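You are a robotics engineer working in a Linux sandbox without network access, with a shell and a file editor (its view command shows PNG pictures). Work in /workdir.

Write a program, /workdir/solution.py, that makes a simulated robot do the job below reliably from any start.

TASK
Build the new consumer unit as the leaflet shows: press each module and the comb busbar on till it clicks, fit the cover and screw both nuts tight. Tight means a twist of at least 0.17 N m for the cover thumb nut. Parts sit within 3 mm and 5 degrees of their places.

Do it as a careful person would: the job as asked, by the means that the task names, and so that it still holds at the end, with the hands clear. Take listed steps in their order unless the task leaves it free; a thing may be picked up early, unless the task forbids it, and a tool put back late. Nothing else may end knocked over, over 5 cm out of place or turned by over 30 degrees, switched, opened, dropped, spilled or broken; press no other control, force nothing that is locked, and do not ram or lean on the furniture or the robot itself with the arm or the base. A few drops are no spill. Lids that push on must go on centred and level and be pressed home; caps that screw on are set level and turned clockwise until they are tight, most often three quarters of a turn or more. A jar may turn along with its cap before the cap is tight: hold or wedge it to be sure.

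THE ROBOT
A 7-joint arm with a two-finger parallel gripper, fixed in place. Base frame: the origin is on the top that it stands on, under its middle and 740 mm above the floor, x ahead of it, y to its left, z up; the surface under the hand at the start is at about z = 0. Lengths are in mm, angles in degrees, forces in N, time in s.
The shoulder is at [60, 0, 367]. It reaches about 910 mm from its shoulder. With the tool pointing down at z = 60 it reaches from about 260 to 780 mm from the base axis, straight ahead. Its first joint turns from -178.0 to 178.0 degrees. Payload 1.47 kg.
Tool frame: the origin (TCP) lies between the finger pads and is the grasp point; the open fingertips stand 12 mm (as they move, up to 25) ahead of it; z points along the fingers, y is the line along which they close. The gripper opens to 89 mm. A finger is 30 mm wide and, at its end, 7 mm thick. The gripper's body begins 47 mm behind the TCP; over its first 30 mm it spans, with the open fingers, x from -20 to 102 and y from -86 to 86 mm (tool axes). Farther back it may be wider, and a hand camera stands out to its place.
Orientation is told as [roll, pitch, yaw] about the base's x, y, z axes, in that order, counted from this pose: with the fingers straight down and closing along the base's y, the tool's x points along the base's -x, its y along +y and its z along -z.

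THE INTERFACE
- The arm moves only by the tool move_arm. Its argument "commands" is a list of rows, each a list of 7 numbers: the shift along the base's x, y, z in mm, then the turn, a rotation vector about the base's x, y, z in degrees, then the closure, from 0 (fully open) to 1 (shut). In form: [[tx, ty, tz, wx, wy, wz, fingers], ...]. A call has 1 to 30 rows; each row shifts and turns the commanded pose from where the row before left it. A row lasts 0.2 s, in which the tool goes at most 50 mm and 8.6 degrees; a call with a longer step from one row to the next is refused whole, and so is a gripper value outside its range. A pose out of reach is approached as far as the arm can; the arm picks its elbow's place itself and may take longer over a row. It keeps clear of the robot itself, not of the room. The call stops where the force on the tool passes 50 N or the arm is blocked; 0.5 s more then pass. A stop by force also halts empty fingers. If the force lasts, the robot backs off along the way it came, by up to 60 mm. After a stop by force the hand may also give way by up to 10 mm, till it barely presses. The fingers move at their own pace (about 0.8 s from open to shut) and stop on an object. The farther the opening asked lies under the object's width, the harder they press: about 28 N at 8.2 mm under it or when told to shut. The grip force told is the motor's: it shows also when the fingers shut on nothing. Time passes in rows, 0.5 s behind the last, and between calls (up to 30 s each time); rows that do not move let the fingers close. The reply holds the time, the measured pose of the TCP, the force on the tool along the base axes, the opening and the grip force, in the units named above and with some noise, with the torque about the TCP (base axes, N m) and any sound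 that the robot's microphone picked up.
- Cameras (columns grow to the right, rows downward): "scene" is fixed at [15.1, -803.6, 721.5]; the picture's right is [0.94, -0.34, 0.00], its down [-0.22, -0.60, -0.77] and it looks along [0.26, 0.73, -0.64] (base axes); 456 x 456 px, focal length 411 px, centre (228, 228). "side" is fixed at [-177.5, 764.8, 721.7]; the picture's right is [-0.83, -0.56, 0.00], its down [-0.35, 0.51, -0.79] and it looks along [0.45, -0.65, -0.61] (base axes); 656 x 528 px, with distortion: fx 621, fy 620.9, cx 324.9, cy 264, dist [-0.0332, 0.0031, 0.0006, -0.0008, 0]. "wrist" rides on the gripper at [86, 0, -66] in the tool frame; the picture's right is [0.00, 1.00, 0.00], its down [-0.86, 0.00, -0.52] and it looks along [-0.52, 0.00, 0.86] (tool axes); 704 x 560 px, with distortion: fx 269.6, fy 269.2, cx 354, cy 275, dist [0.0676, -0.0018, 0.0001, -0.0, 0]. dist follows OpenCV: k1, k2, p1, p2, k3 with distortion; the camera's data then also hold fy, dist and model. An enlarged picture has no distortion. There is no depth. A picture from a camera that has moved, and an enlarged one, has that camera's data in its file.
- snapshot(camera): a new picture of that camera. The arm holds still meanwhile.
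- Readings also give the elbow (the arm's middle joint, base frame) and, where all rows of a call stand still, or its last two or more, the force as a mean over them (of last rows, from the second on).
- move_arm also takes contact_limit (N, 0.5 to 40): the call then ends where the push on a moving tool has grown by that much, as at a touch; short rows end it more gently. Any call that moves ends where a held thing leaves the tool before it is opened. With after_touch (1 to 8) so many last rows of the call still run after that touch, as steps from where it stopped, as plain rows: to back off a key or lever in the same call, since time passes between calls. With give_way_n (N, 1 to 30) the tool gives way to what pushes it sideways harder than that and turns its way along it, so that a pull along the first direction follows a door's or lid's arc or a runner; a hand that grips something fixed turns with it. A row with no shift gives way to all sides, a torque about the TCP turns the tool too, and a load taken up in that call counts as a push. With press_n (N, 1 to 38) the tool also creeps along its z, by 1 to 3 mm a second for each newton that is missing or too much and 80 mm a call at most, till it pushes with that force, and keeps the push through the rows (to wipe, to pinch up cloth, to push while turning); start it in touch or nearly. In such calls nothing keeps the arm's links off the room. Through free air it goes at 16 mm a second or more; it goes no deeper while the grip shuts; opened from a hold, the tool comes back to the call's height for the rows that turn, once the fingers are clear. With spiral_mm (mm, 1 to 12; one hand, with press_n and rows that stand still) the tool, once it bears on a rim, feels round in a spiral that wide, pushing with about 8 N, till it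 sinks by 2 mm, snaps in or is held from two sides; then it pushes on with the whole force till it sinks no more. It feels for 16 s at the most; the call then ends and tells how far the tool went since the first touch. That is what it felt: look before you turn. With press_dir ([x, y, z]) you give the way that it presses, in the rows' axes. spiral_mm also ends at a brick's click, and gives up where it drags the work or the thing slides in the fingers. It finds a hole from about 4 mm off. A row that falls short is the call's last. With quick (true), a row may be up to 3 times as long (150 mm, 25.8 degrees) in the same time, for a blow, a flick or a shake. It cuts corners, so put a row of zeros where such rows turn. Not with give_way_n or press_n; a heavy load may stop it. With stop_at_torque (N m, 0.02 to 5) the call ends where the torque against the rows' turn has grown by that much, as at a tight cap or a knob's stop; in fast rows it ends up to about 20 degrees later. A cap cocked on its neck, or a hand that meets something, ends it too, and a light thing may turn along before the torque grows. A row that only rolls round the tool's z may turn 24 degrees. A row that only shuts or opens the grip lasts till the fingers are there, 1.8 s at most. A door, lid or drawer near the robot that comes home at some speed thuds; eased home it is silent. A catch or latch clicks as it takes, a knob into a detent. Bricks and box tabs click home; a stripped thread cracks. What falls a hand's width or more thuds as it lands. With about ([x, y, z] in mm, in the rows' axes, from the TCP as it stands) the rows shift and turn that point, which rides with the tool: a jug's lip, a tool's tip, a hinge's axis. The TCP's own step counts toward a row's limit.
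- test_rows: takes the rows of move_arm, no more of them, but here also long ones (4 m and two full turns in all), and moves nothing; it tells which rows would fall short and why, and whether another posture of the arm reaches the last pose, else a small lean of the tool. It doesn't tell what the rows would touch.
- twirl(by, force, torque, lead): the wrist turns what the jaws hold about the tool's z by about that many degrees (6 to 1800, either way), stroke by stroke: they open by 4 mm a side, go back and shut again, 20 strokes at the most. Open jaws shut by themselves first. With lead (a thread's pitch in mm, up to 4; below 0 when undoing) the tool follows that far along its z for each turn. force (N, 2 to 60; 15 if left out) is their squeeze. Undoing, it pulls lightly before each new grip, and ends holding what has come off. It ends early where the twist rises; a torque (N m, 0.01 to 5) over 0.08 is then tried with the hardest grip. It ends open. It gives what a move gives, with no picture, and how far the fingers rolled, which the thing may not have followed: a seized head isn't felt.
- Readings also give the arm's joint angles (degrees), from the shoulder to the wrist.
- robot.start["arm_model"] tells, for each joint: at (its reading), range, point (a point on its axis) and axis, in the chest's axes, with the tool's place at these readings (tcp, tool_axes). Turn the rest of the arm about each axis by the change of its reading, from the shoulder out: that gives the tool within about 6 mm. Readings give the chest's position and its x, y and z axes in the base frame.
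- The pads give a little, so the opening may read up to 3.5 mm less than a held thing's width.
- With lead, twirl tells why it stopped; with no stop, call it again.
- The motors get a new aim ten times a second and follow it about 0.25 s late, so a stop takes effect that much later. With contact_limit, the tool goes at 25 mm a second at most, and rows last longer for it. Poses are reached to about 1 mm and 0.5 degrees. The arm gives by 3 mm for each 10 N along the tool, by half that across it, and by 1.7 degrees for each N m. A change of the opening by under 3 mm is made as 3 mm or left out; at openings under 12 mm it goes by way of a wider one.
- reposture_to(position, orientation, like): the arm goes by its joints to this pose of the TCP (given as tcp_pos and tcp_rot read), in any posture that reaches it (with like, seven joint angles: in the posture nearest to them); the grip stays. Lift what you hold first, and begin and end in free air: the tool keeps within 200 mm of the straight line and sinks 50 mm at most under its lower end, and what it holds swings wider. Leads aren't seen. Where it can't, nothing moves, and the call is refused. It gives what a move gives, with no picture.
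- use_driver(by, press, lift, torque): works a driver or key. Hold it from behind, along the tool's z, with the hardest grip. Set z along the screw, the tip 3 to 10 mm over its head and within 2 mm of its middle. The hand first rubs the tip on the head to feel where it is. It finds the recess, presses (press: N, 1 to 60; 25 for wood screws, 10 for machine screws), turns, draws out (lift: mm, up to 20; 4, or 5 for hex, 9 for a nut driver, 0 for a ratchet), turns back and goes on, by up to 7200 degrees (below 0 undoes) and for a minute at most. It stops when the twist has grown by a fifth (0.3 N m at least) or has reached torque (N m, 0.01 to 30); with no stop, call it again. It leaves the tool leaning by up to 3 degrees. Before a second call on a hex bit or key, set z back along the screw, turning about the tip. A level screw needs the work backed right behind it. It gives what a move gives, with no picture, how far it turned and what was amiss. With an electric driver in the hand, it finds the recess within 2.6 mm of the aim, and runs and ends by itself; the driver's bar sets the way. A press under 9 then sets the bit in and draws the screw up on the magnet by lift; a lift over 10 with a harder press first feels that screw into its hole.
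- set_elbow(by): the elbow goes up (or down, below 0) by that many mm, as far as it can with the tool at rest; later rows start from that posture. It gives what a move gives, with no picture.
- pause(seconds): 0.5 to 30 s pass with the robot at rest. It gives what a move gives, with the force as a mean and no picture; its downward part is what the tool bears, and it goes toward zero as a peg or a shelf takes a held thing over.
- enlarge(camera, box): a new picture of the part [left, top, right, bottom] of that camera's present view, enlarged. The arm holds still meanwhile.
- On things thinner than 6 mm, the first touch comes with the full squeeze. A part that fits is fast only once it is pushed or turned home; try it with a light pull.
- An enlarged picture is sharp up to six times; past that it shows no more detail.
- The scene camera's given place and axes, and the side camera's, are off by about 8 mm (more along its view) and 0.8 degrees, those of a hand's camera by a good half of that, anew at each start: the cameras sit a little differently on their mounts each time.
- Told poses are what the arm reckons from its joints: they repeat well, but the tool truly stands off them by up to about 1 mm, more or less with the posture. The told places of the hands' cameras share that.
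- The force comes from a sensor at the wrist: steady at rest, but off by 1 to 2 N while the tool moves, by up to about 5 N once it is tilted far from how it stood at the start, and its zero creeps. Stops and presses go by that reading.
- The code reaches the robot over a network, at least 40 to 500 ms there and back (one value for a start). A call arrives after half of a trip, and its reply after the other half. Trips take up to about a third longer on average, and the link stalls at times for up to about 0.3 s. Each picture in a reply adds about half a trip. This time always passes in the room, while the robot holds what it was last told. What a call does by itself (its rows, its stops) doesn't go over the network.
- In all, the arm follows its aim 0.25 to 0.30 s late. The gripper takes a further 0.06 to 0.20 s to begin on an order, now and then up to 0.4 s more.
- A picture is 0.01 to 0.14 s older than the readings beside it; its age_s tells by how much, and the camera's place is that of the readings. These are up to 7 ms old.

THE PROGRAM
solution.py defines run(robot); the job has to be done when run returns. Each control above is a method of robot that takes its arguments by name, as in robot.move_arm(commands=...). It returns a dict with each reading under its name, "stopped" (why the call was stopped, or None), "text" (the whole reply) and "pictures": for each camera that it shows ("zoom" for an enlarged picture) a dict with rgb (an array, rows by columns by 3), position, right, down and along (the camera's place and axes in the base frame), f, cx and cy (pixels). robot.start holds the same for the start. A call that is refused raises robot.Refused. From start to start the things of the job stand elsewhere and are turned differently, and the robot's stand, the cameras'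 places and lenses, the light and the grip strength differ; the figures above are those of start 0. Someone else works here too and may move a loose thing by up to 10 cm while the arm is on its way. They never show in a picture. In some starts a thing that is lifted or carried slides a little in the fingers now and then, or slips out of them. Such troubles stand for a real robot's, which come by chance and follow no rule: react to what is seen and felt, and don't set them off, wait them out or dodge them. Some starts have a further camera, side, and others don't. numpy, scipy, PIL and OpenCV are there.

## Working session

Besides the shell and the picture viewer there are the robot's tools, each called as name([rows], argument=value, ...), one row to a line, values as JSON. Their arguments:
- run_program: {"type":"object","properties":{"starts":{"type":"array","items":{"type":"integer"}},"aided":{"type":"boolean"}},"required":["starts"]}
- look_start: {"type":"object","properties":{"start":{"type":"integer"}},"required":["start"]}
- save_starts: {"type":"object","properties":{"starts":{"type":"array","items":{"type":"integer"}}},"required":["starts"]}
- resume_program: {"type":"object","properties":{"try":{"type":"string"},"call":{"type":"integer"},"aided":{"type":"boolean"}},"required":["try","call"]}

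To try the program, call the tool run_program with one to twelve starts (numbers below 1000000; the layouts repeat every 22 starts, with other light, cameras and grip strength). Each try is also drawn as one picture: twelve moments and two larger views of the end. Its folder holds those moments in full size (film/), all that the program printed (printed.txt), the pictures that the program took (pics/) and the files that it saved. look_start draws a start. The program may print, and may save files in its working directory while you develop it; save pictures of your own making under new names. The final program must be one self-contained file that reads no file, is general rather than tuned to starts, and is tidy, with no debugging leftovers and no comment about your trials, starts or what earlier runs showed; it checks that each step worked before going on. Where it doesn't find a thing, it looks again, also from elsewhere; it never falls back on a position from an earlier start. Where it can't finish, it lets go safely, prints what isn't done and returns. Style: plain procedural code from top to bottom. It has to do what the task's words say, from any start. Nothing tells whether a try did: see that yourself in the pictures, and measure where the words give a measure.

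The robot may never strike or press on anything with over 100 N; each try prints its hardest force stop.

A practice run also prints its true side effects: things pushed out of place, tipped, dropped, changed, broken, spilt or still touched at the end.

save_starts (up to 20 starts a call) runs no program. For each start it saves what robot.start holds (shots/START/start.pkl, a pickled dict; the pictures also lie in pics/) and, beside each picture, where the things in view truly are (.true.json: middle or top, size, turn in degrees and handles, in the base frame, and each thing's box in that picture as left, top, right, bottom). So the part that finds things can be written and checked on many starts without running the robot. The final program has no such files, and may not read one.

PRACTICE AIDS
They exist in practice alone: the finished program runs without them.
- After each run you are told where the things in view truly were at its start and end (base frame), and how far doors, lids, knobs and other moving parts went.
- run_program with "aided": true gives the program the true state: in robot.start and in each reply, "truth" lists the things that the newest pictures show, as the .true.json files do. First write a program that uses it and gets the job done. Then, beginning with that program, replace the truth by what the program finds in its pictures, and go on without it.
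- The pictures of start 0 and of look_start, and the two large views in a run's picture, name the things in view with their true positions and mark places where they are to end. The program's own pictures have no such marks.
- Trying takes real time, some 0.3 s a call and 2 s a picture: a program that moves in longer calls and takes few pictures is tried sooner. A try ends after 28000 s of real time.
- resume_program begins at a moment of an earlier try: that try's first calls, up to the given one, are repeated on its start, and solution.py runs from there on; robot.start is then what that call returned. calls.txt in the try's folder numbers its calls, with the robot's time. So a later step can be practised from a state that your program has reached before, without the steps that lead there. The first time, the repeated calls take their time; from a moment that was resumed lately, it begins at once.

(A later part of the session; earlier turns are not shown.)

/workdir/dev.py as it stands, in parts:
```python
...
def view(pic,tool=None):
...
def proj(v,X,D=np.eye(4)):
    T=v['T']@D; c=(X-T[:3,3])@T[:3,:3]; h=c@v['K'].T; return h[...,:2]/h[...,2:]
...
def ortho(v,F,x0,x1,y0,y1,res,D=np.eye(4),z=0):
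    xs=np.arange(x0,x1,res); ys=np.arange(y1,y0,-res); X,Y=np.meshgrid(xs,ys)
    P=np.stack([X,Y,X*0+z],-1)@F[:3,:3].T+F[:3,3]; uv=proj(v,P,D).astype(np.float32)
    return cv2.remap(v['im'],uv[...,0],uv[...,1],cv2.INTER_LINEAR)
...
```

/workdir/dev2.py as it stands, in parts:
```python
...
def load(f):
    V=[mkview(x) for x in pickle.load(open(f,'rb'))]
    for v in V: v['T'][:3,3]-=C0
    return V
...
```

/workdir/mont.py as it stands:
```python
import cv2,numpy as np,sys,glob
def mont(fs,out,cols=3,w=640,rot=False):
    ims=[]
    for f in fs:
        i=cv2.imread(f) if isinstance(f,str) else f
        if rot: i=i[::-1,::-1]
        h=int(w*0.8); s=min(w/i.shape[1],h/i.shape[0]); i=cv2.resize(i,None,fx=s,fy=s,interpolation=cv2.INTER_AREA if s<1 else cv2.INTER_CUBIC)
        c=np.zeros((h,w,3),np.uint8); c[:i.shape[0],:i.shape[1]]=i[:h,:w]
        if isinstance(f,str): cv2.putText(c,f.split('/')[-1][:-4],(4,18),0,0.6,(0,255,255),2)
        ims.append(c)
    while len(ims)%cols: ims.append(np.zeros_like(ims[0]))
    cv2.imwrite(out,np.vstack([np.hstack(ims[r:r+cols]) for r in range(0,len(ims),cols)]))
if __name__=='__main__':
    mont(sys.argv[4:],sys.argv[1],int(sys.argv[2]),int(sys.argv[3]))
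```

run_program(starts=[44,45,46,47,49,50,55,57,62,63], aided=true)

```text
start 44: the program ran to its end; ended at 24 s after 15 calls; force stops 0; side effects: none; picture: runs/008_start44/film.png
truly, at the start (base frame, mm): consumer unit cover middle [438.0, 400.0, 41.0], turned -131.0 degrees; red isolator switch middle [402.0, 190.0, 18.0], turned -21.0 degrees; earth leakage breaker middle [250.0, -319.0, 46.0], turned -92.0 degrees; purple toggle breaker middle [254.0, -220.0, 46.0], turned -92.0 degrees; blue toggle breaker middle [206.0, 234.0, 46.0], turned -71.0 degrees; orange toggle breaker middle [249.0, -373.0, 46.0], turned -92.0 degrees; yellow toggle breaker middle [157.0, 379.0, 46.0], turned -71.0 degrees; green toggle breaker middle [252.0, -265.0, 46.0], turned -92.0 degrees; grey blanking module middle [436.0, 5.0, 33.0], turned 175.0 degrees; comb busbar middle [501.0, -359.0, 8.0], turned -179.0 degrees; cover thumb nut middle [278.0, -487.0, 11.0], turned -137.0 degrees; cover thumb nut middle [154.0, -150.0, 11.0], turned 132.0 degrees; consumer unit leaflet middle [582.0, -90.0, 133.0], turned -91.0 degrees; grooved block middle [370.0, -250.0, 8.0], turned -90.0 degrees; slotted stand middle [251.0, -296.0, 11.0], turned -92.0 degrees
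truly, at the end (base frame, mm): consumer unit cover middle [438.0, 400.0, 41.0], turned -131.0 degrees; red isolator switch middle [402.0, 190.0, 18.0], turned -21.0 degrees; earth leakage breaker middle [250.0, -319.0, 46.0], turned -92.0 degrees; purple toggle breaker middle [254.0, -220.0, 46.0], turned -92.0 degrees; blue toggle breaker middle [206.0, 234.0, 46.0], turned -71.0 degrees; orange toggle breaker middle [249.0, -373.0, 46.0], turned -92.0 degrees; yellow toggle breaker middle [157.0, 379.0, 46.0], turned -71.0 degrees; green toggle breaker middle [252.0, -265.0, 46.0], turned -92.0 degrees; grey blanking module middle [436.0, 5.0, 33.0], turned 175.0 degrees; comb busbar middle [501.0, -359.0, 8.0], turned -179.0 degrees; cover thumb nut middle [278.0, -487.0, 11.0], turned -137.0 degrees; cover thumb nut middle [154.0, -150.0, 11.0], turned 132.0 degrees; slotted stand middle [181.0, 306.0, 11.0], turned -71.0 degrees

start 45: the program ran to its end; ended at 23 s after 15 calls; force stops 0; side effects: none; picture: runs/008_start45/film.png
truly, at the start (base frame, mm): consumer unit cover middle [428.0, 164.0, 41.0], turned -80.0 degrees; red isolator switch middle [203.0, 321.0, 18.0], turned 22.0 degrees; earth leakage breaker middle [159.0, -507.0, 18.0], turned -100.0 degrees; purple toggle breaker middle [246.0, -363.0, 46.0], turned -88.0 degrees; blue toggle breaker middle [250.0, 50.0, 46.0], turned -90.0 degrees; orange toggle breaker middle [250.0, -516.0, 46.0], turned -88.0 degrees; yellow toggle breaker middle [249.0, 203.0, 46.0], turned -90.0 degrees; green toggle breaker middle [247.0, -408.0, 46.0], turned -88.0 degrees; grey blanking module middle [250.0, 95.0, 41.0], turned -90.0 degrees; comb busbar middle [448.0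, -362.0, 8.0], turned 79.0 degrees; cover thumb nut middle [395.0, -588.0, 11.0], turned 16.0 degrees; cover thumb nut middle [412.0, -518.0, 11.0], turned -122.0 degrees; slotted stand middle [248.0, -439.0, 11.0], turned -88.0 degrees; grooved block middle [370.0, -400.0, 8.0], turned -90.0 degrees; consumer unit leaflet middle [602.0, -231.0, 133.0], turned -91.0 degrees
truly, at the end (base frame, mm): consumer unit cover middle [428.0, 164.0, 41.0], turned -80.0 degrees; red isolator switch middle [203.0, 321.0, 18.0], turned 22.0 degrees; earth leakage breaker middle [159.0, -507.0, 18.0], turned -100.0 degrees; purple toggle breaker middle [246.0, -363.0, 46.0], turned -88.0 degrees; blue toggle breaker middle [250.0, 50.0, 46.0], turned -90.0 degrees; orange toggle breaker middle [250.0, -516.0, 46.0], turned -88.0 degrees; yellow toggle breaker middle [249.0, 203.0, 46.0], turned -90.0 degrees; green toggle breaker middle [247.0, -408.0, 46.0], turned -88.0 degrees; grey blanking module middle [250.0, 95.0, 41.0], turned -90.0 degrees; comb busbar middle [448.0, -362.0, 8.0], turned 79.0 degrees; cover thumb nut middle [395.0, -588.0, 11.0], turned 16.0 degrees; cover thumb nut middle [412.0, -518.0, 11.0], turned -122.0 degrees

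start 46: the program ran to its end; ended at 22 s after 15 calls; force stops 0; side effects: none; picture: runs/008_start46/film.png
truly, at the start (base frame, mm): consumer unit cover middle [498.0, 343.0, 41.0], turned 69.0 degrees; red isolator switch middle [229.0, 291.0, 46.0], turned -101.0 degrees; earth leakage breaker middle [131.0, -510.0, 18.0], turned 55.0 degrees; purple toggle breaker middle [262.0, -261.0, 46.0], turned -87.0 degrees; blue toggle breaker middle [210.0, 194.0, 46.0], turned -101.0 degrees; orange toggle breaker middle [270.0, -413.0, 46.0], turned -87.0 degrees; yellow toggle breaker middle [240.0, 344.0, 46.0], turned -101.0 degrees; green toggle breaker middle [264.0, -305.0, 46.0], turned -87.0 degrees; grey blanking module middle [335.0, 374.0, 9.0], turned 2.0 degrees; comb busbar middle [415.0, -334.0, 8.0], turned -115.0 degrees; cover thumb nut middle [397.0, -437.0, 11.0], turned -170.0 degrees; cover thumb nut middle [150.0, -267.0, 11.0], turned -14.0 degrees; consumer unit leaflet middle [580.0, -86.0, 133.0], turned -90.0 degrees
truly, at the end (base frame, mm): consumer unit cover middle [498.0, 343.0, 41.0], turned 69.0 degrees; red isolator switch middle [229.0, 291.0, 46.0], turned -101.0 degrees; earth leakage breaker middle [131.0, -510.0, 18.0], turned 55.0 degrees; purple toggle breaker middle [262.0, -261.0, 46.0], turned -87.0 degrees; blue toggle breaker middle [210.0, 194.0, 46.0], turned -101.0 degrees; orange toggle breaker middle [270.0, -413.0, 46.0], turned -87.0 degrees; yellow toggle breaker middle [240.0, 344.0, 46.0], turned -101.0 degrees; green toggle breaker middle [264.0, -305.0, 46.0], turned -87.0 degrees; grey blanking module middle [335.0, 374.0, 9.0], turned 2.0 degrees; comb busbar middle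 [415.0, -334.0, 8.0], turned -115.0 degrees; cover thumb nut middle [397.0, -437.0, 11.0], turned -170.0 degrees; cover thumb nut middle [150.0, -267.0, 11.0], turned -14.0 degrees

start 47: the program ran to its end; ended at 27 s after 15 calls; force stops 0; side effects: none; picture: runs/008_start47/film.png
truly, at the start (base frame, mm): consumer unit cover middle [517.0, 390.0, 41.0], turned 16.0 degrees; red isolator switch middle [233.0, 584.0, 18.0], turned -84.0 degrees; earth leakage breaker middle [269.0, -208.0, 46.0], turned -88.0 degrees; purple toggle breaker middle [266.0, -109.0, 46.0], turned -88.0 degrees; blue toggle breaker middle [221.0, 299.0, 46.0], turned -85.0 degrees; orange toggle breaker middle [271.0, -262.0, 46.0], turned -88.0 degrees; yellow toggle breaker middle [207.0, 451.0, 46.0], turned -85.0 degrees; green toggle breaker middle [267.0, -154.0, 46.0], turned -88.0 degrees; grey blanking module middle [217.0, 344.0, 41.0], turned -85.0 degrees; comb busbar middle [409.0, -111.0, 8.0], turned -91.0 degrees; cover thumb nut middle [441.0, -263.0, 11.0], turned 7.0 degrees; cover thumb nut middle [422.0, -320.0, 11.0], turned 42.0 degrees; consumer unit leaflet middle [547.0, -13.0, 133.0], turned -88.0 degrees; grooved block middle [369.0, -150.0, 8.0], turned -89.0 degrees; slotted stand middle [268.0, -186.0, 11.0], turned -88.0 degrees
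truly, at the end (base frame, mm): consumer unit cover middle [517.0, 390.0, 41.0], turned 16.0 degrees; red isolator switch middle [233.0, 584.0, 18.0], turned -84.0 degrees; earth leakage breaker middle [269.0, -208.0, 46.0], turned -88.0 degrees; purple toggle breaker middle [266.0, -109.0, 46.0], turned -88.0 degrees; blue toggle breaker middle [221.0, 299.0, 46.0], turned -85.0 degrees; orange toggle breaker middle [271.0, -262.0, 46.0], turned -88.0 degrees; yellow toggle breaker middle [207.0, 451.0, 46.0], turned -85.0 degrees; green toggle breaker middle [267.0, -154.0, 46.0], turned -88.0 degrees; grey blanking module middle [217.0, 344.0, 41.0], turned -85.0 degrees; comb busbar middle [409.0, -111.0, 8.0], turned -91.0 degrees; cover thumb nut middle [441.0, -263.0, 11.0], turned 7.0 degrees; cover thumb nut middle [422.0, -320.0, 11.0], turned 42.0 degrees; slotted stand middle [214.0, 375.0, 11.0], turned -85.0 degrees

start 49: the program ran to its end; ended at 22 s after 15 calls; force stops 0; side effects: none; picture: runs/008_start49/film.png
truly, at the start (base frame, mm): consumer unit cover middle [505.0, -140.0, 41.0], turned 137.0 degrees; red isolator switch middle [542.0, 100.0, 18.0], turned -51.0 degrees; earth leakage breaker middle [2.0, -570.0, 18.0], turned 31.0 degrees; purple toggle breaker middle [29.0, -324.0, 46.0], turned -135.0 degrees; blue toggle breaker middle [242.0, 6.0, 46.0], turned -111.0 degrees; orange toggle breaker middle [-79.0, -432.0, 46.0], turned -135.0 degrees; yellow toggle breaker middle [296.0, 149.0, 46.0], turned -111.0 degrees; green toggle breaker middle [-3.0, -356.0, 46.0], turned -135.0 degrees; grey blanking module middle [358.0, -280.0, 9.0], turned 134.0 degrees; comb busbar middle [225.0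, -432.0, 8.0], turned 48.0 degrees; cover thumb nut middle [-142.0, -472.0, 11.0], turned 135.0 degrees; cover thumb nut middle [-116.0, -298.0, 11.0], turned -173.0 degrees; slotted stand middle [269.0, 77.0, 11.0], turned -111.0 degrees
truly, at the end (base frame, mm): consumer unit cover middle [505.0, -140.0, 41.0], turned 137.0 degrees; red isolator switch middle [542.0, 100.0, 18.0], turned -51.0 degrees; earth leakage breaker middle [2.0, -570.0, 18.0], turned 31.0 degrees; purple toggle breaker middle [29.0, -324.0, 46.0], turned -135.0 degrees; blue toggle breaker middle [242.0, 6.0, 46.0], turned -111.0 degrees; orange toggle breaker middle [-79.0, -432.0, 46.0], turned -135.0 degrees; yellow toggle breaker middle [296.0, 149.0, 46.0], turned -111.0 degrees; green toggle breaker middle [-3.0, -356.0, 46.0], turned -135.0 degrees; grey blanking module middle [358.0, -280.0, 9.0], turned 134.0 degrees; comb busbar middle [225.0, -432.0, 8.0], turned 48.0 degrees; cover thumb nut middle [-142.0, -472.0, 11.0], turned 135.0 degrees; cover thumb nut middle [-116.0, -298.0, 11.0], turned -173.0 degrees

start 50: the program ran to its end; ended at 25 s after 15 calls; force stops 0; side effects: none; picture: runs/008_start50/film.png
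truly, at the start (base frame, mm): consumer unit cover middle [488.0, 214.0, 41.0], turned 126.0 degrees; red isolator switch middle [228.0, 96.0, 46.0], turned -90.0 degrees; earth leakage breaker middle [213.0, -653.0, 18.0], turned 11.0 degrees; purple toggle breaker middle [122.0, -320.0, 46.0], turned -86.0 degrees; blue toggle breaker middle [229.0, -3.0, 46.0], turned -90.0 degrees; orange toggle breaker middle [133.0, -472.0, 46.0], turned -86.0 degrees; yellow toggle breaker middle [228.0, 150.0, 46.0], turned -90.0 degrees; green toggle breaker middle [125.0, -364.0, 46.0], turned -86.0 degrees; grey blanking module middle [251.0, 251.0, 9.0], turned 83.0 degrees; comb busbar middle [291.0, -743.0, 8.0], turned 2.0 degrees; cover thumb nut middle [447.0, -657.0, 11.0], turned -158.0 degrees; cover thumb nut middle [443.0, -542.0, 11.0], turned -71.0 degrees; consumer unit leaflet middle [599.0, -351.0, 133.0], turned -86.0 degrees; slotted stand middle [228.0, 74.0, 11.0], turned -90.0 degrees
truly, at the end (base frame, mm): consumer unit cover middle [488.0, 214.0, 41.0], turned 126.0 degrees; red isolator switch middle [228.0, 96.0, 46.0], turned -90.0 degrees; earth leakage breaker middle [213.0, -653.0, 18.0], turned 11.0 degrees; purple toggle breaker middle [122.0, -320.0, 46.0], turned -86.0 degrees; blue toggle breaker middle [229.0, -3.0, 46.0], turned -90.0 degrees; orange toggle breaker middle [133.0, -472.0, 46.0], turned -86.0 degrees; yellow toggle breaker middle [228.0, 150.0, 46.0], turned -90.0 degrees; green toggle breaker middle [125.0, -364.0, 46.0], turned -86.0 degrees; grey blanking module middle [251.0, 251.0, 9.0], turned 83.0 degrees; comb busbar middle [291.0, -743.0, 8.0], turned 2.0 degrees; cover thumb nut middle [447.0, -657.0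, 11.0], turned -158.0 degrees; cover thumb nut middle [443.0, -542.0, 11.0], turned -71.0 degrees

start 55: the program ran to its end; ended at 24 s after 15 calls; force stops 0; side effects: none; picture: runs/008_start55/film.png
truly, at the start (base frame, mm): consumer unit cover middle [473.0, 704.0, 41.0], turned 104.0 degrees; red isolator switch middle [146.0, 565.0, 46.0], turned -58.0 degrees; earth leakage breaker middle [167.0, -104.0, 18.0], turned -96.0 degrees; purple toggle breaker middle [246.0, 100.0, 46.0], turned -86.0 degrees; blue toggle breaker middle [198.0, 481.0, 46.0], turned -58.0 degrees; orange toggle breaker middle [257.0, -52.0, 46.0], turned -86.0 degrees; yellow toggle breaker middle [117.0, 611.0, 46.0], turned -58.0 degrees; green toggle breaker middle [249.0, 55.0, 46.0], turned -86.0 degrees; grey blanking module middle [188.0, 734.0, 9.0], turned -18.0 degrees; comb busbar middle [395.0, -78.0, 8.0], turned 34.0 degrees; cover thumb nut middle [430.0, 264.0, 11.0], turned 14.0 degrees; cover thumb nut middle [404.0, -157.0, 11.0], turned -136.0 degrees; consumer unit leaflet middle [589.0, 254.0, 133.0], turned -81.0 degrees; grooved block middle [370.0, 50.0, 8.0], turned -90.0 degrees; slotted stand middle [251.0, 24.0, 11.0], turned -86.0 degrees
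truly, at the end (base frame, mm): consumer unit cover middle [473.0, 704.0, 41.0], turned 104.0 degrees; red isolator switch middle [146.0, 565.0, 46.0], turned -58.0 degrees; earth leakage breaker middle [167.0, -104.0, 18.0], turned -96.0 degrees; purple toggle breaker middle [246.0, 100.0, 46.0], turned -86.0 degrees; blue toggle breaker middle [198.0, 481.0, 46.0], turned -58.0 degrees; orange toggle breaker middle [257.0, -52.0, 46.0], turned -86.0 degrees; yellow toggle breaker middle [117.0, 611.0, 46.0], turned -58.0 degrees; green toggle breaker middle [249.0, 55.0, 46.0], turned -86.0 degrees; grey blanking module middle [188.0, 734.0, 9.0], turned -18.0 degrees; comb busbar middle [395.0, -78.0, 8.0], turned 34.0 degrees; cover thumb nut middle [430.0, 264.0, 11.0], turned 14.0 degrees; cover thumb nut middle [404.0, -157.0, 11.0], turned -136.0 degrees; slotted stand middle [158.0, 546.0, 11.0], turned -58.0 degrees

start 57: the program ran to its end; ended at 20 s after 15 calls; force stops 0; side effects: none; picture: runs/008_start57/film.png
truly, at the start (base frame, mm): consumer unit cover middle [492.0, 617.0, 41.0], turned 12.0 degrees; red isolator switch middle [250.0, 725.0, 38.0], turned 94.0 degrees; earth leakage breaker middle [359.0, -112.0, 18.0], turned 30.0 degrees; purple toggle breaker middle [223.0, 92.0, 46.0], turned -82.0 degrees; blue toggle breaker middle [134.0, 479.0, 46.0], turned -112.0 degrees; orange toggle breaker middle [244.0, -59.0, 46.0], turned -82.0 degrees; yellow toggle breaker middle [190.0, 621.0, 46.0], turned -112.0 degrees; green toggle breaker middle [229.0, 48.0, 46.0], turned -82.0 degrees; grey blanking module middle [151.0, 520.0, 41.0], turned -112.0 degrees; comb busbar middle [257.0, -203.0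, 8.0], turned 95.0 degrees; cover thumb nut middle [572.0, -13.0, 11.0], turned -112.0 degrees; cover thumb nut middle [470.0, 34.0, 11.0], turned 123.0 degrees; consumer unit leaflet middle [616.0, 239.0, 133.0], turned -93.0 degrees; grooved block middle [370.0, 50.0, 8.0], turned -90.0 degrees; slotted stand middle [162.0, 550.0, 11.0], turned -112.0 degrees
truly, at the end (base frame, mm): consumer unit cover middle [492.0, 617.0, 41.0], turned 12.0 degrees; red isolator switch middle [250.0, 725.0, 38.0], turned 94.0 degrees; earth leakage breaker middle [359.0, -112.0, 18.0], turned 30.0 degrees; purple toggle breaker middle [223.0, 92.0, 46.0], turned -82.0 degrees; blue toggle breaker middle [134.0, 479.0, 46.0], turned -112.0 degrees; orange toggle breaker middle [244.0, -59.0, 46.0], turned -82.0 degrees; yellow toggle breaker middle [190.0, 621.0, 46.0], turned -112.0 degrees; green toggle breaker middle [229.0, 48.0, 46.0], turned -82.0 degrees; grey blanking module middle [151.0, 520.0, 41.0], turned -112.0 degrees; comb busbar middle [257.0, -203.0, 8.0], turned 95.0 degrees; cover thumb nut middle [572.0, -13.0, 11.0], turned -112.0 degrees; cover thumb nut middle [470.0, 34.0, 11.0], turned 123.0 degrees; slotted stand middle [162.0, 550.0, 11.0], turned -112.0 degrees

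start 62: the program ran to its end; ended at 26 s after 15 calls; force stops 0; side effects: none; picture: runs/008_start62/film.png
truly, at the start (base frame, mm): consumer unit cover middle [806.0, 121.0, 41.0], turned -33.0 degrees; red isolator switch middle [558.0, 325.0, 46.0], turned -157.0 degrees; earth leakage breaker middle [192.0, -281.0, 18.0], turned 33.0 degrees; purple toggle breaker middle [312.0, -41.0, 46.0], turned -135.0 degrees; blue toggle breaker middle [467.0, 286.0, 46.0], turned -157.0 degrees; orange toggle breaker middle [204.0, -150.0, 46.0], turned -135.0 degrees; yellow toggle breaker middle [608.0, 346.0, 46.0], turned -157.0 degrees; green toggle breaker middle [280.0, -73.0, 46.0], turned -135.0 degrees; grey blanking module middle [703.0, 439.0, 9.0], turned -136.0 degrees; comb busbar middle [324.0, -373.0, 8.0], turned -22.0 degrees; cover thumb nut middle [455.0, -153.0, 11.0], turned -51.0 degrees; cover thumb nut middle [181.0, -26.0, 11.0], turned -29.0 degrees; slotted stand middle [538.0, 316.0, 11.0], turned -157.0 degrees; slotted stand middle [258.0, -96.0, 11.0], turned -135.0 degrees; grooved block middle [368.0, -156.0, 8.0], turned -135.0 degrees; consumer unit leaflet middle [636.0, -199.0, 133.0], turned -132.0 degrees
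truly, at the end (base frame, mm): consumer unit cover middle [806.0, 121.0, 41.0], turned -33.0 degrees; red isolator switch middle [558.0, 325.0, 46.0], turned -157.0 degrees; earth leakage breaker middle [192.0, -281.0, 18.0], turned 33.0 degrees; purple toggle breaker middle [312.0, -41.0, 46.0], turned -135.0 degrees; blue toggle breaker middle [467.0, 286.0, 46.0], turned -157.0 degrees; orange toggle breaker middle [204.0, -150.0, 46.0], turned -135.0 degrees; yellow toggle breaker middle [608.0, 346.0, 46.0], turned -157.0 degrees; green toggle breaker middle [280.0, -73.0, 46.0], turned -135.0 degrees; grey blanking module middle [703.0, 439.0, 9.0], turned -136.0 degrees; comb busbar middle [324.0, -373.0, 8.0], turned -22.0 degrees; cover thumb nut middle [455.0, -153.0, 11.0], turned -51.0 degrees; cover thumb nut middle [181.0, -26.0, 11.0], turned -29.0 degrees

start 63: the program ran to its end; ended at 20 s after 15 calls; force stops 0; side effects: none; picture: runs/008_start63/film.png
truly, at the start (base frame, mm): consumer unit cover middle [548.0, 182.0, 41.0], turned 76.0 degrees; red isolator switch middle [239.0, 103.0, 46.0], turned -88.0 degrees; earth leakage breaker middle [254.0, -666.0, 18.0], turned -75.0 degrees; purple toggle breaker middle [124.0, -362.0, 46.0], turned -72.0 degrees; blue toggle breaker middle [242.0, 4.0, 46.0], turned -88.0 degrees; orange toggle breaker middle [171.0, -507.0, 46.0], turned -72.0 degrees; yellow toggle breaker middle [238.0, 157.0, 46.0], turned -88.0 degrees; green toggle breaker middle [138.0, -405.0, 46.0], turned -72.0 degrees; grey blanking module middle [360.0, 160.0, 9.0], turned -60.0 degrees; comb busbar middle [438.0, -325.0, 8.0], turned 88.0 degrees; cover thumb nut middle [420.0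, -596.0, 11.0], turned -11.0 degrees; cover thumb nut middle [376.0, -676.0, 11.0], turned -150.0 degrees; slotted stand middle [147.0, -435.0, 11.0], turned -72.0 degrees; grooved block middle [370.0, -450.0, 8.0], turned -90.0 degrees; consumer unit leaflet middle [578.0, -373.0, 133.0], turned -96.0 degrees
truly, at the end (base frame, mm): consumer unit cover middle [548.0, 182.0, 41.0], turned 76.0 degrees; red isolator switch middle [239.0, 103.0, 46.0], turned -88.0 degrees; earth leakage breaker middle [254.0, -666.0, 18.0], turned -75.0 degrees; purple toggle breaker middle [124.0, -362.0, 46.0], turned -72.0 degrees; blue toggle breaker middle [242.0, 4.0, 46.0], turned -88.0 degrees; orange toggle breaker middle [171.0, -507.0, 46.0], turned -72.0 degrees; yellow toggle breaker middle [238.0, 157.0, 46.0], turned -88.0 degrees; green toggle breaker middle [138.0, -405.0, 46.0], turned -72.0 degrees; grey blanking module middle [360.0, 160.0, 9.0], turned -60.0 degrees; comb busbar middle [438.0, -325.0, 8.0], turned 88.0 degrees; cover thumb nut middle [420.0, -596.0, 11.0], turned -11.0 degrees; cover thumb nut middle [376.0, -676.0, 11.0], turned -150.0 degrees
```

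```bash
cd /workdir
cat runs/008_*/printed.txt | head; python3 - <<'E'
from dev2 import *
import glob
ims=[]
for f in sorted(glob.glob('runs/008_*/o.pkl')):
    o,t=pickle.load(open(f,'rb')); V=[dev.view(x[2],x[1]) for x in o]
    a=(-400,1000,-1000,1000,3.6); xs=np.arange(a[0],a[1],a[4]); ys=np.arange(a[3],a[2],-a[4]); X,Y=np.meshgrid(xs,ys)
    best=np.full(X.shape,1e9); out=np.zeros(X.shape+(3,),np.uint8)
    for v in V:
        im=dev.ortho(v,np.eye(4),*a); uv=dev.proj(v,np.stack([X,Y,0*X],-1)); d=np.hypot((uv[...,0]-354)*.5,uv[...,1]-230)+1e3*(im.max(2)==0)+1e3*(uv[...,1]>330)
        m=d<best; out[m]=im[m]; best[m]=d[m]
    ims.append(out[...,::-1])
cv2.imwrite('v/a.png',np.vstack([np.hstack(ims[:5]),np.hstack(ims[5:])]))
E
```

```text
(no output)
```

View /workdir/v/a.png

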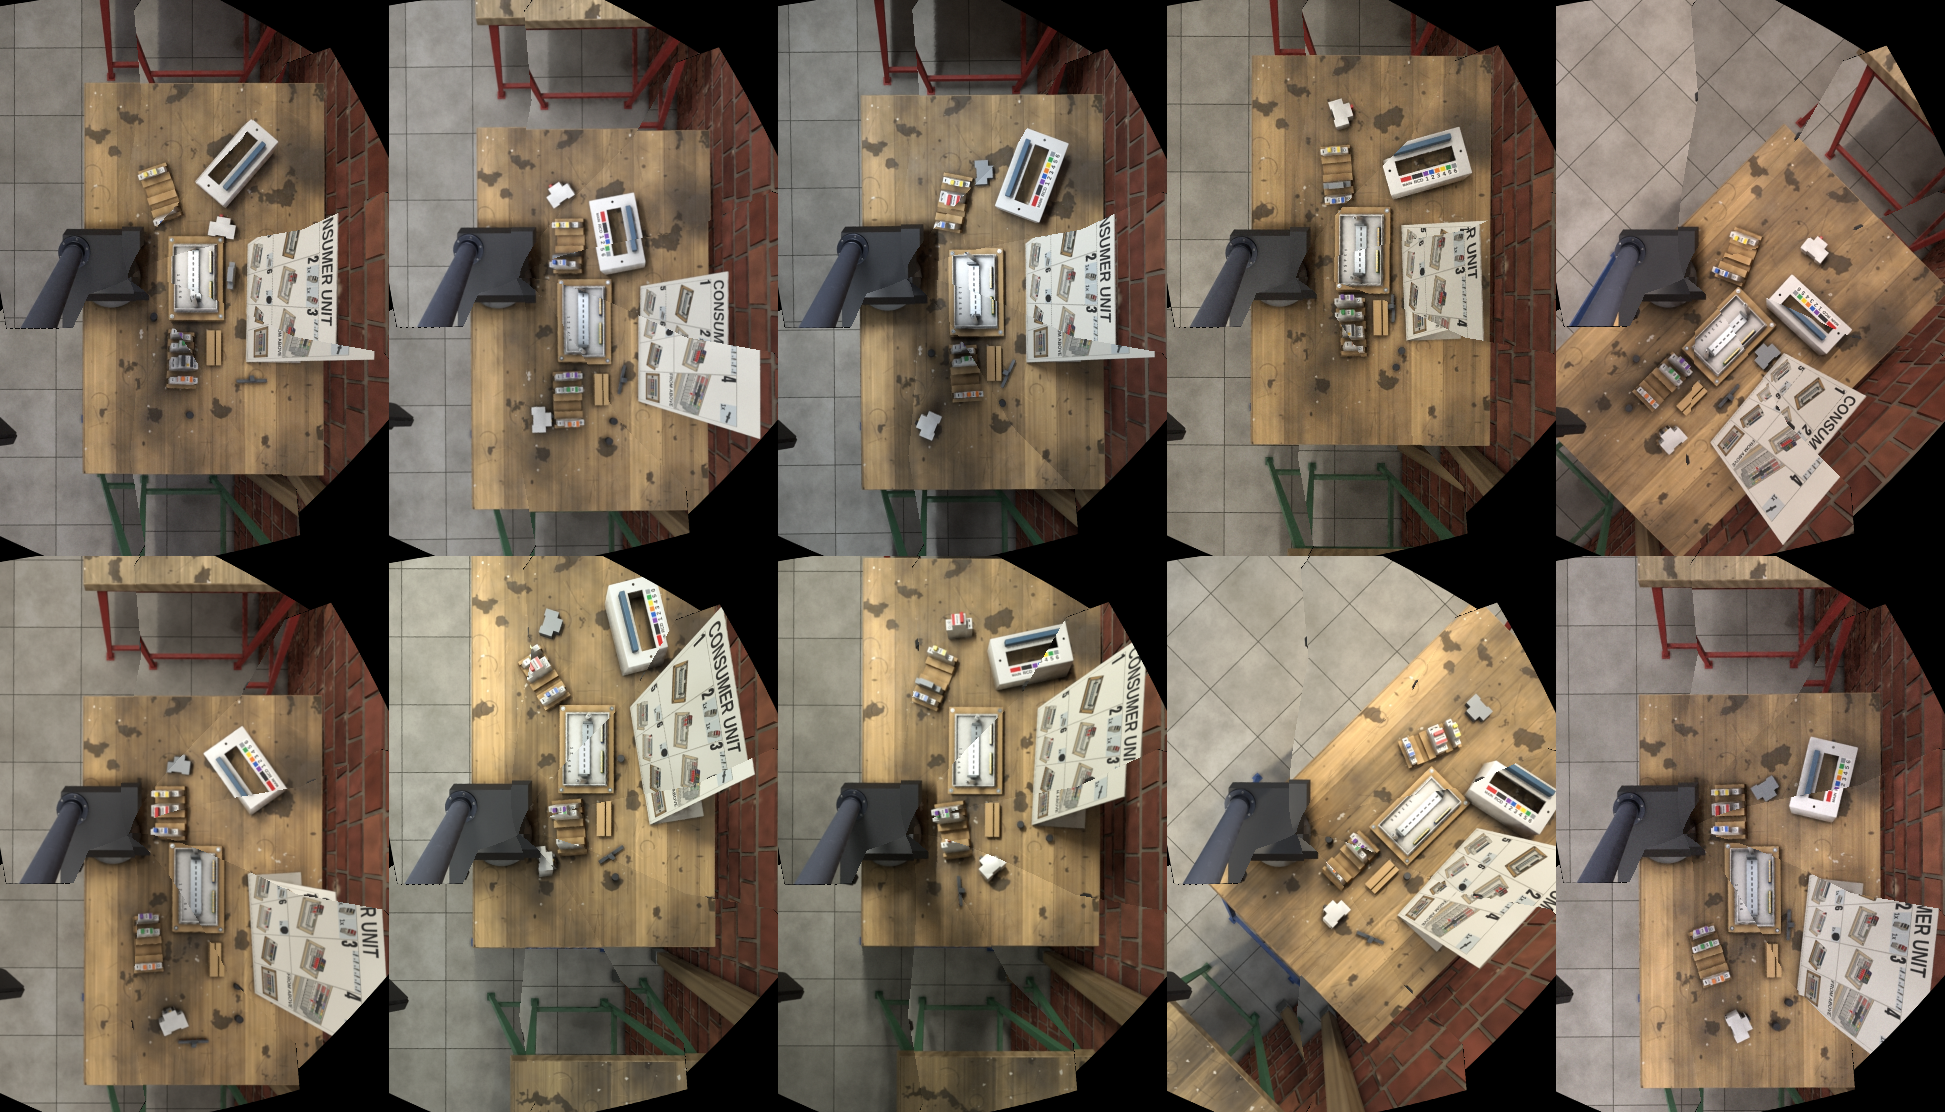

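```bash
cd /workdir && ls -la . src runs | head -100
```

```text
.:
total 88
drwxr-xr-x  8 agent agent  4096 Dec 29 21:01 .
drwxr-xr-x 22 root  root   4096 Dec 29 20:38 ..
-rw-r--r--  1 agent agent   256 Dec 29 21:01 D0.npy
-rw-r--r--  1 agent agent   176 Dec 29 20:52 d0.npy
-rw-r--r--  1 agent agent  3430 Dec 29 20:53 dev.py
-rw-r--r--  1 agent agent  3795 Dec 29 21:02 dev2.py
-rw-r--r--  1 agent agent   762 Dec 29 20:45 mont.py
drwxr-xr-x  2 agent agent  4096 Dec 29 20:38 pics
drwxr-xr-x 17 agent agent  4096 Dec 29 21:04 runs
drwxr-xr-x 42 agent agent  4096 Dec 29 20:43 shots
-rw-r--r--  1 agent agent  3729 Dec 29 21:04 solution.py
drwxr-xr-x  2 agent agent  4096 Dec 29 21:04 src
drwxr-xr-x  3 agent agent  4096 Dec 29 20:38 start0
-rw-r--r--  1 agent agent   795 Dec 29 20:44 tr.py
-rw-r--r--  1 agent agent 21571 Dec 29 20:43 truth.txt
drwxr-xr-x  2 agent agent  4096 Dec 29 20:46 v

runs:
total 68
drwxr-xr-x 17 agent agent 4096 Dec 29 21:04 .
drwxr-xr-x  8 agent agent 4096 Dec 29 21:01 ..
drwxr-xr-x  4 agent agent 4096 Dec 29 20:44 003_start0
drwxr-xr-x  4 agent agent 4096 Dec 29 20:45 004_start0
drwxr-xr-x  3 agent agent 4096 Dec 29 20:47 005_start18
drwxr-xr-x  4 agent agent 4096 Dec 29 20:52 006_start0
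drwxr-xr-x  4 agent agent 4096 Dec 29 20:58 007_start0
drwxr-xr-x  4 agent agent 4096 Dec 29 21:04 008_start44
drwxr-xr-x  4 agent agent 4096 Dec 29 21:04 008_start45
drwxr-xr-x  4 agent agent 4096 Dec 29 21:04 008_start46
drwxr-xr-x  4 agent agent 4096 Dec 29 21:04 008_start47
drwxr-xr-x  4 agent agent 4096 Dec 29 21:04 008_start49
drwxr-xr-x  4 agent agent 4096 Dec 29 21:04 008_start50
drwxr-xr-x  4 agent agent 4096 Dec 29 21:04 008_start55
drwxr-xr-x  4 agent agent 4096 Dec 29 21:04 008_start57
drwxr-xr-x  4 agent agent 4096 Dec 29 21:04 008_start62
drwxr-xr-x  4 agent agent 4096 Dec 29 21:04 008_start63

src:
total 40
drwxr-xr-x 2 agent agent 4096 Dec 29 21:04 .
drwxr-xr-x 8 agent agent 4096 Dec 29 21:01 ..
-rw-r--r-- 1 agent agent 1374 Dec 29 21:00 a_head.py
-rw-r--r-- 1 agent agent 3651 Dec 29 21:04 b_models.py
-rw-r--r-- 1 agent agent 6777 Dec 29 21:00 c_vision.py
-rw-r--r-- 1 agent agent 1424 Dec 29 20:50 e1.py
-rw-r--r-- 1 agent agent 1616 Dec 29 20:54 e2.py
-rw-r--r-- 1 agent agent  493 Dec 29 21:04 e3.py
-rw-r--r-- 1 agent agent 3236 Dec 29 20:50 kin0.py
```

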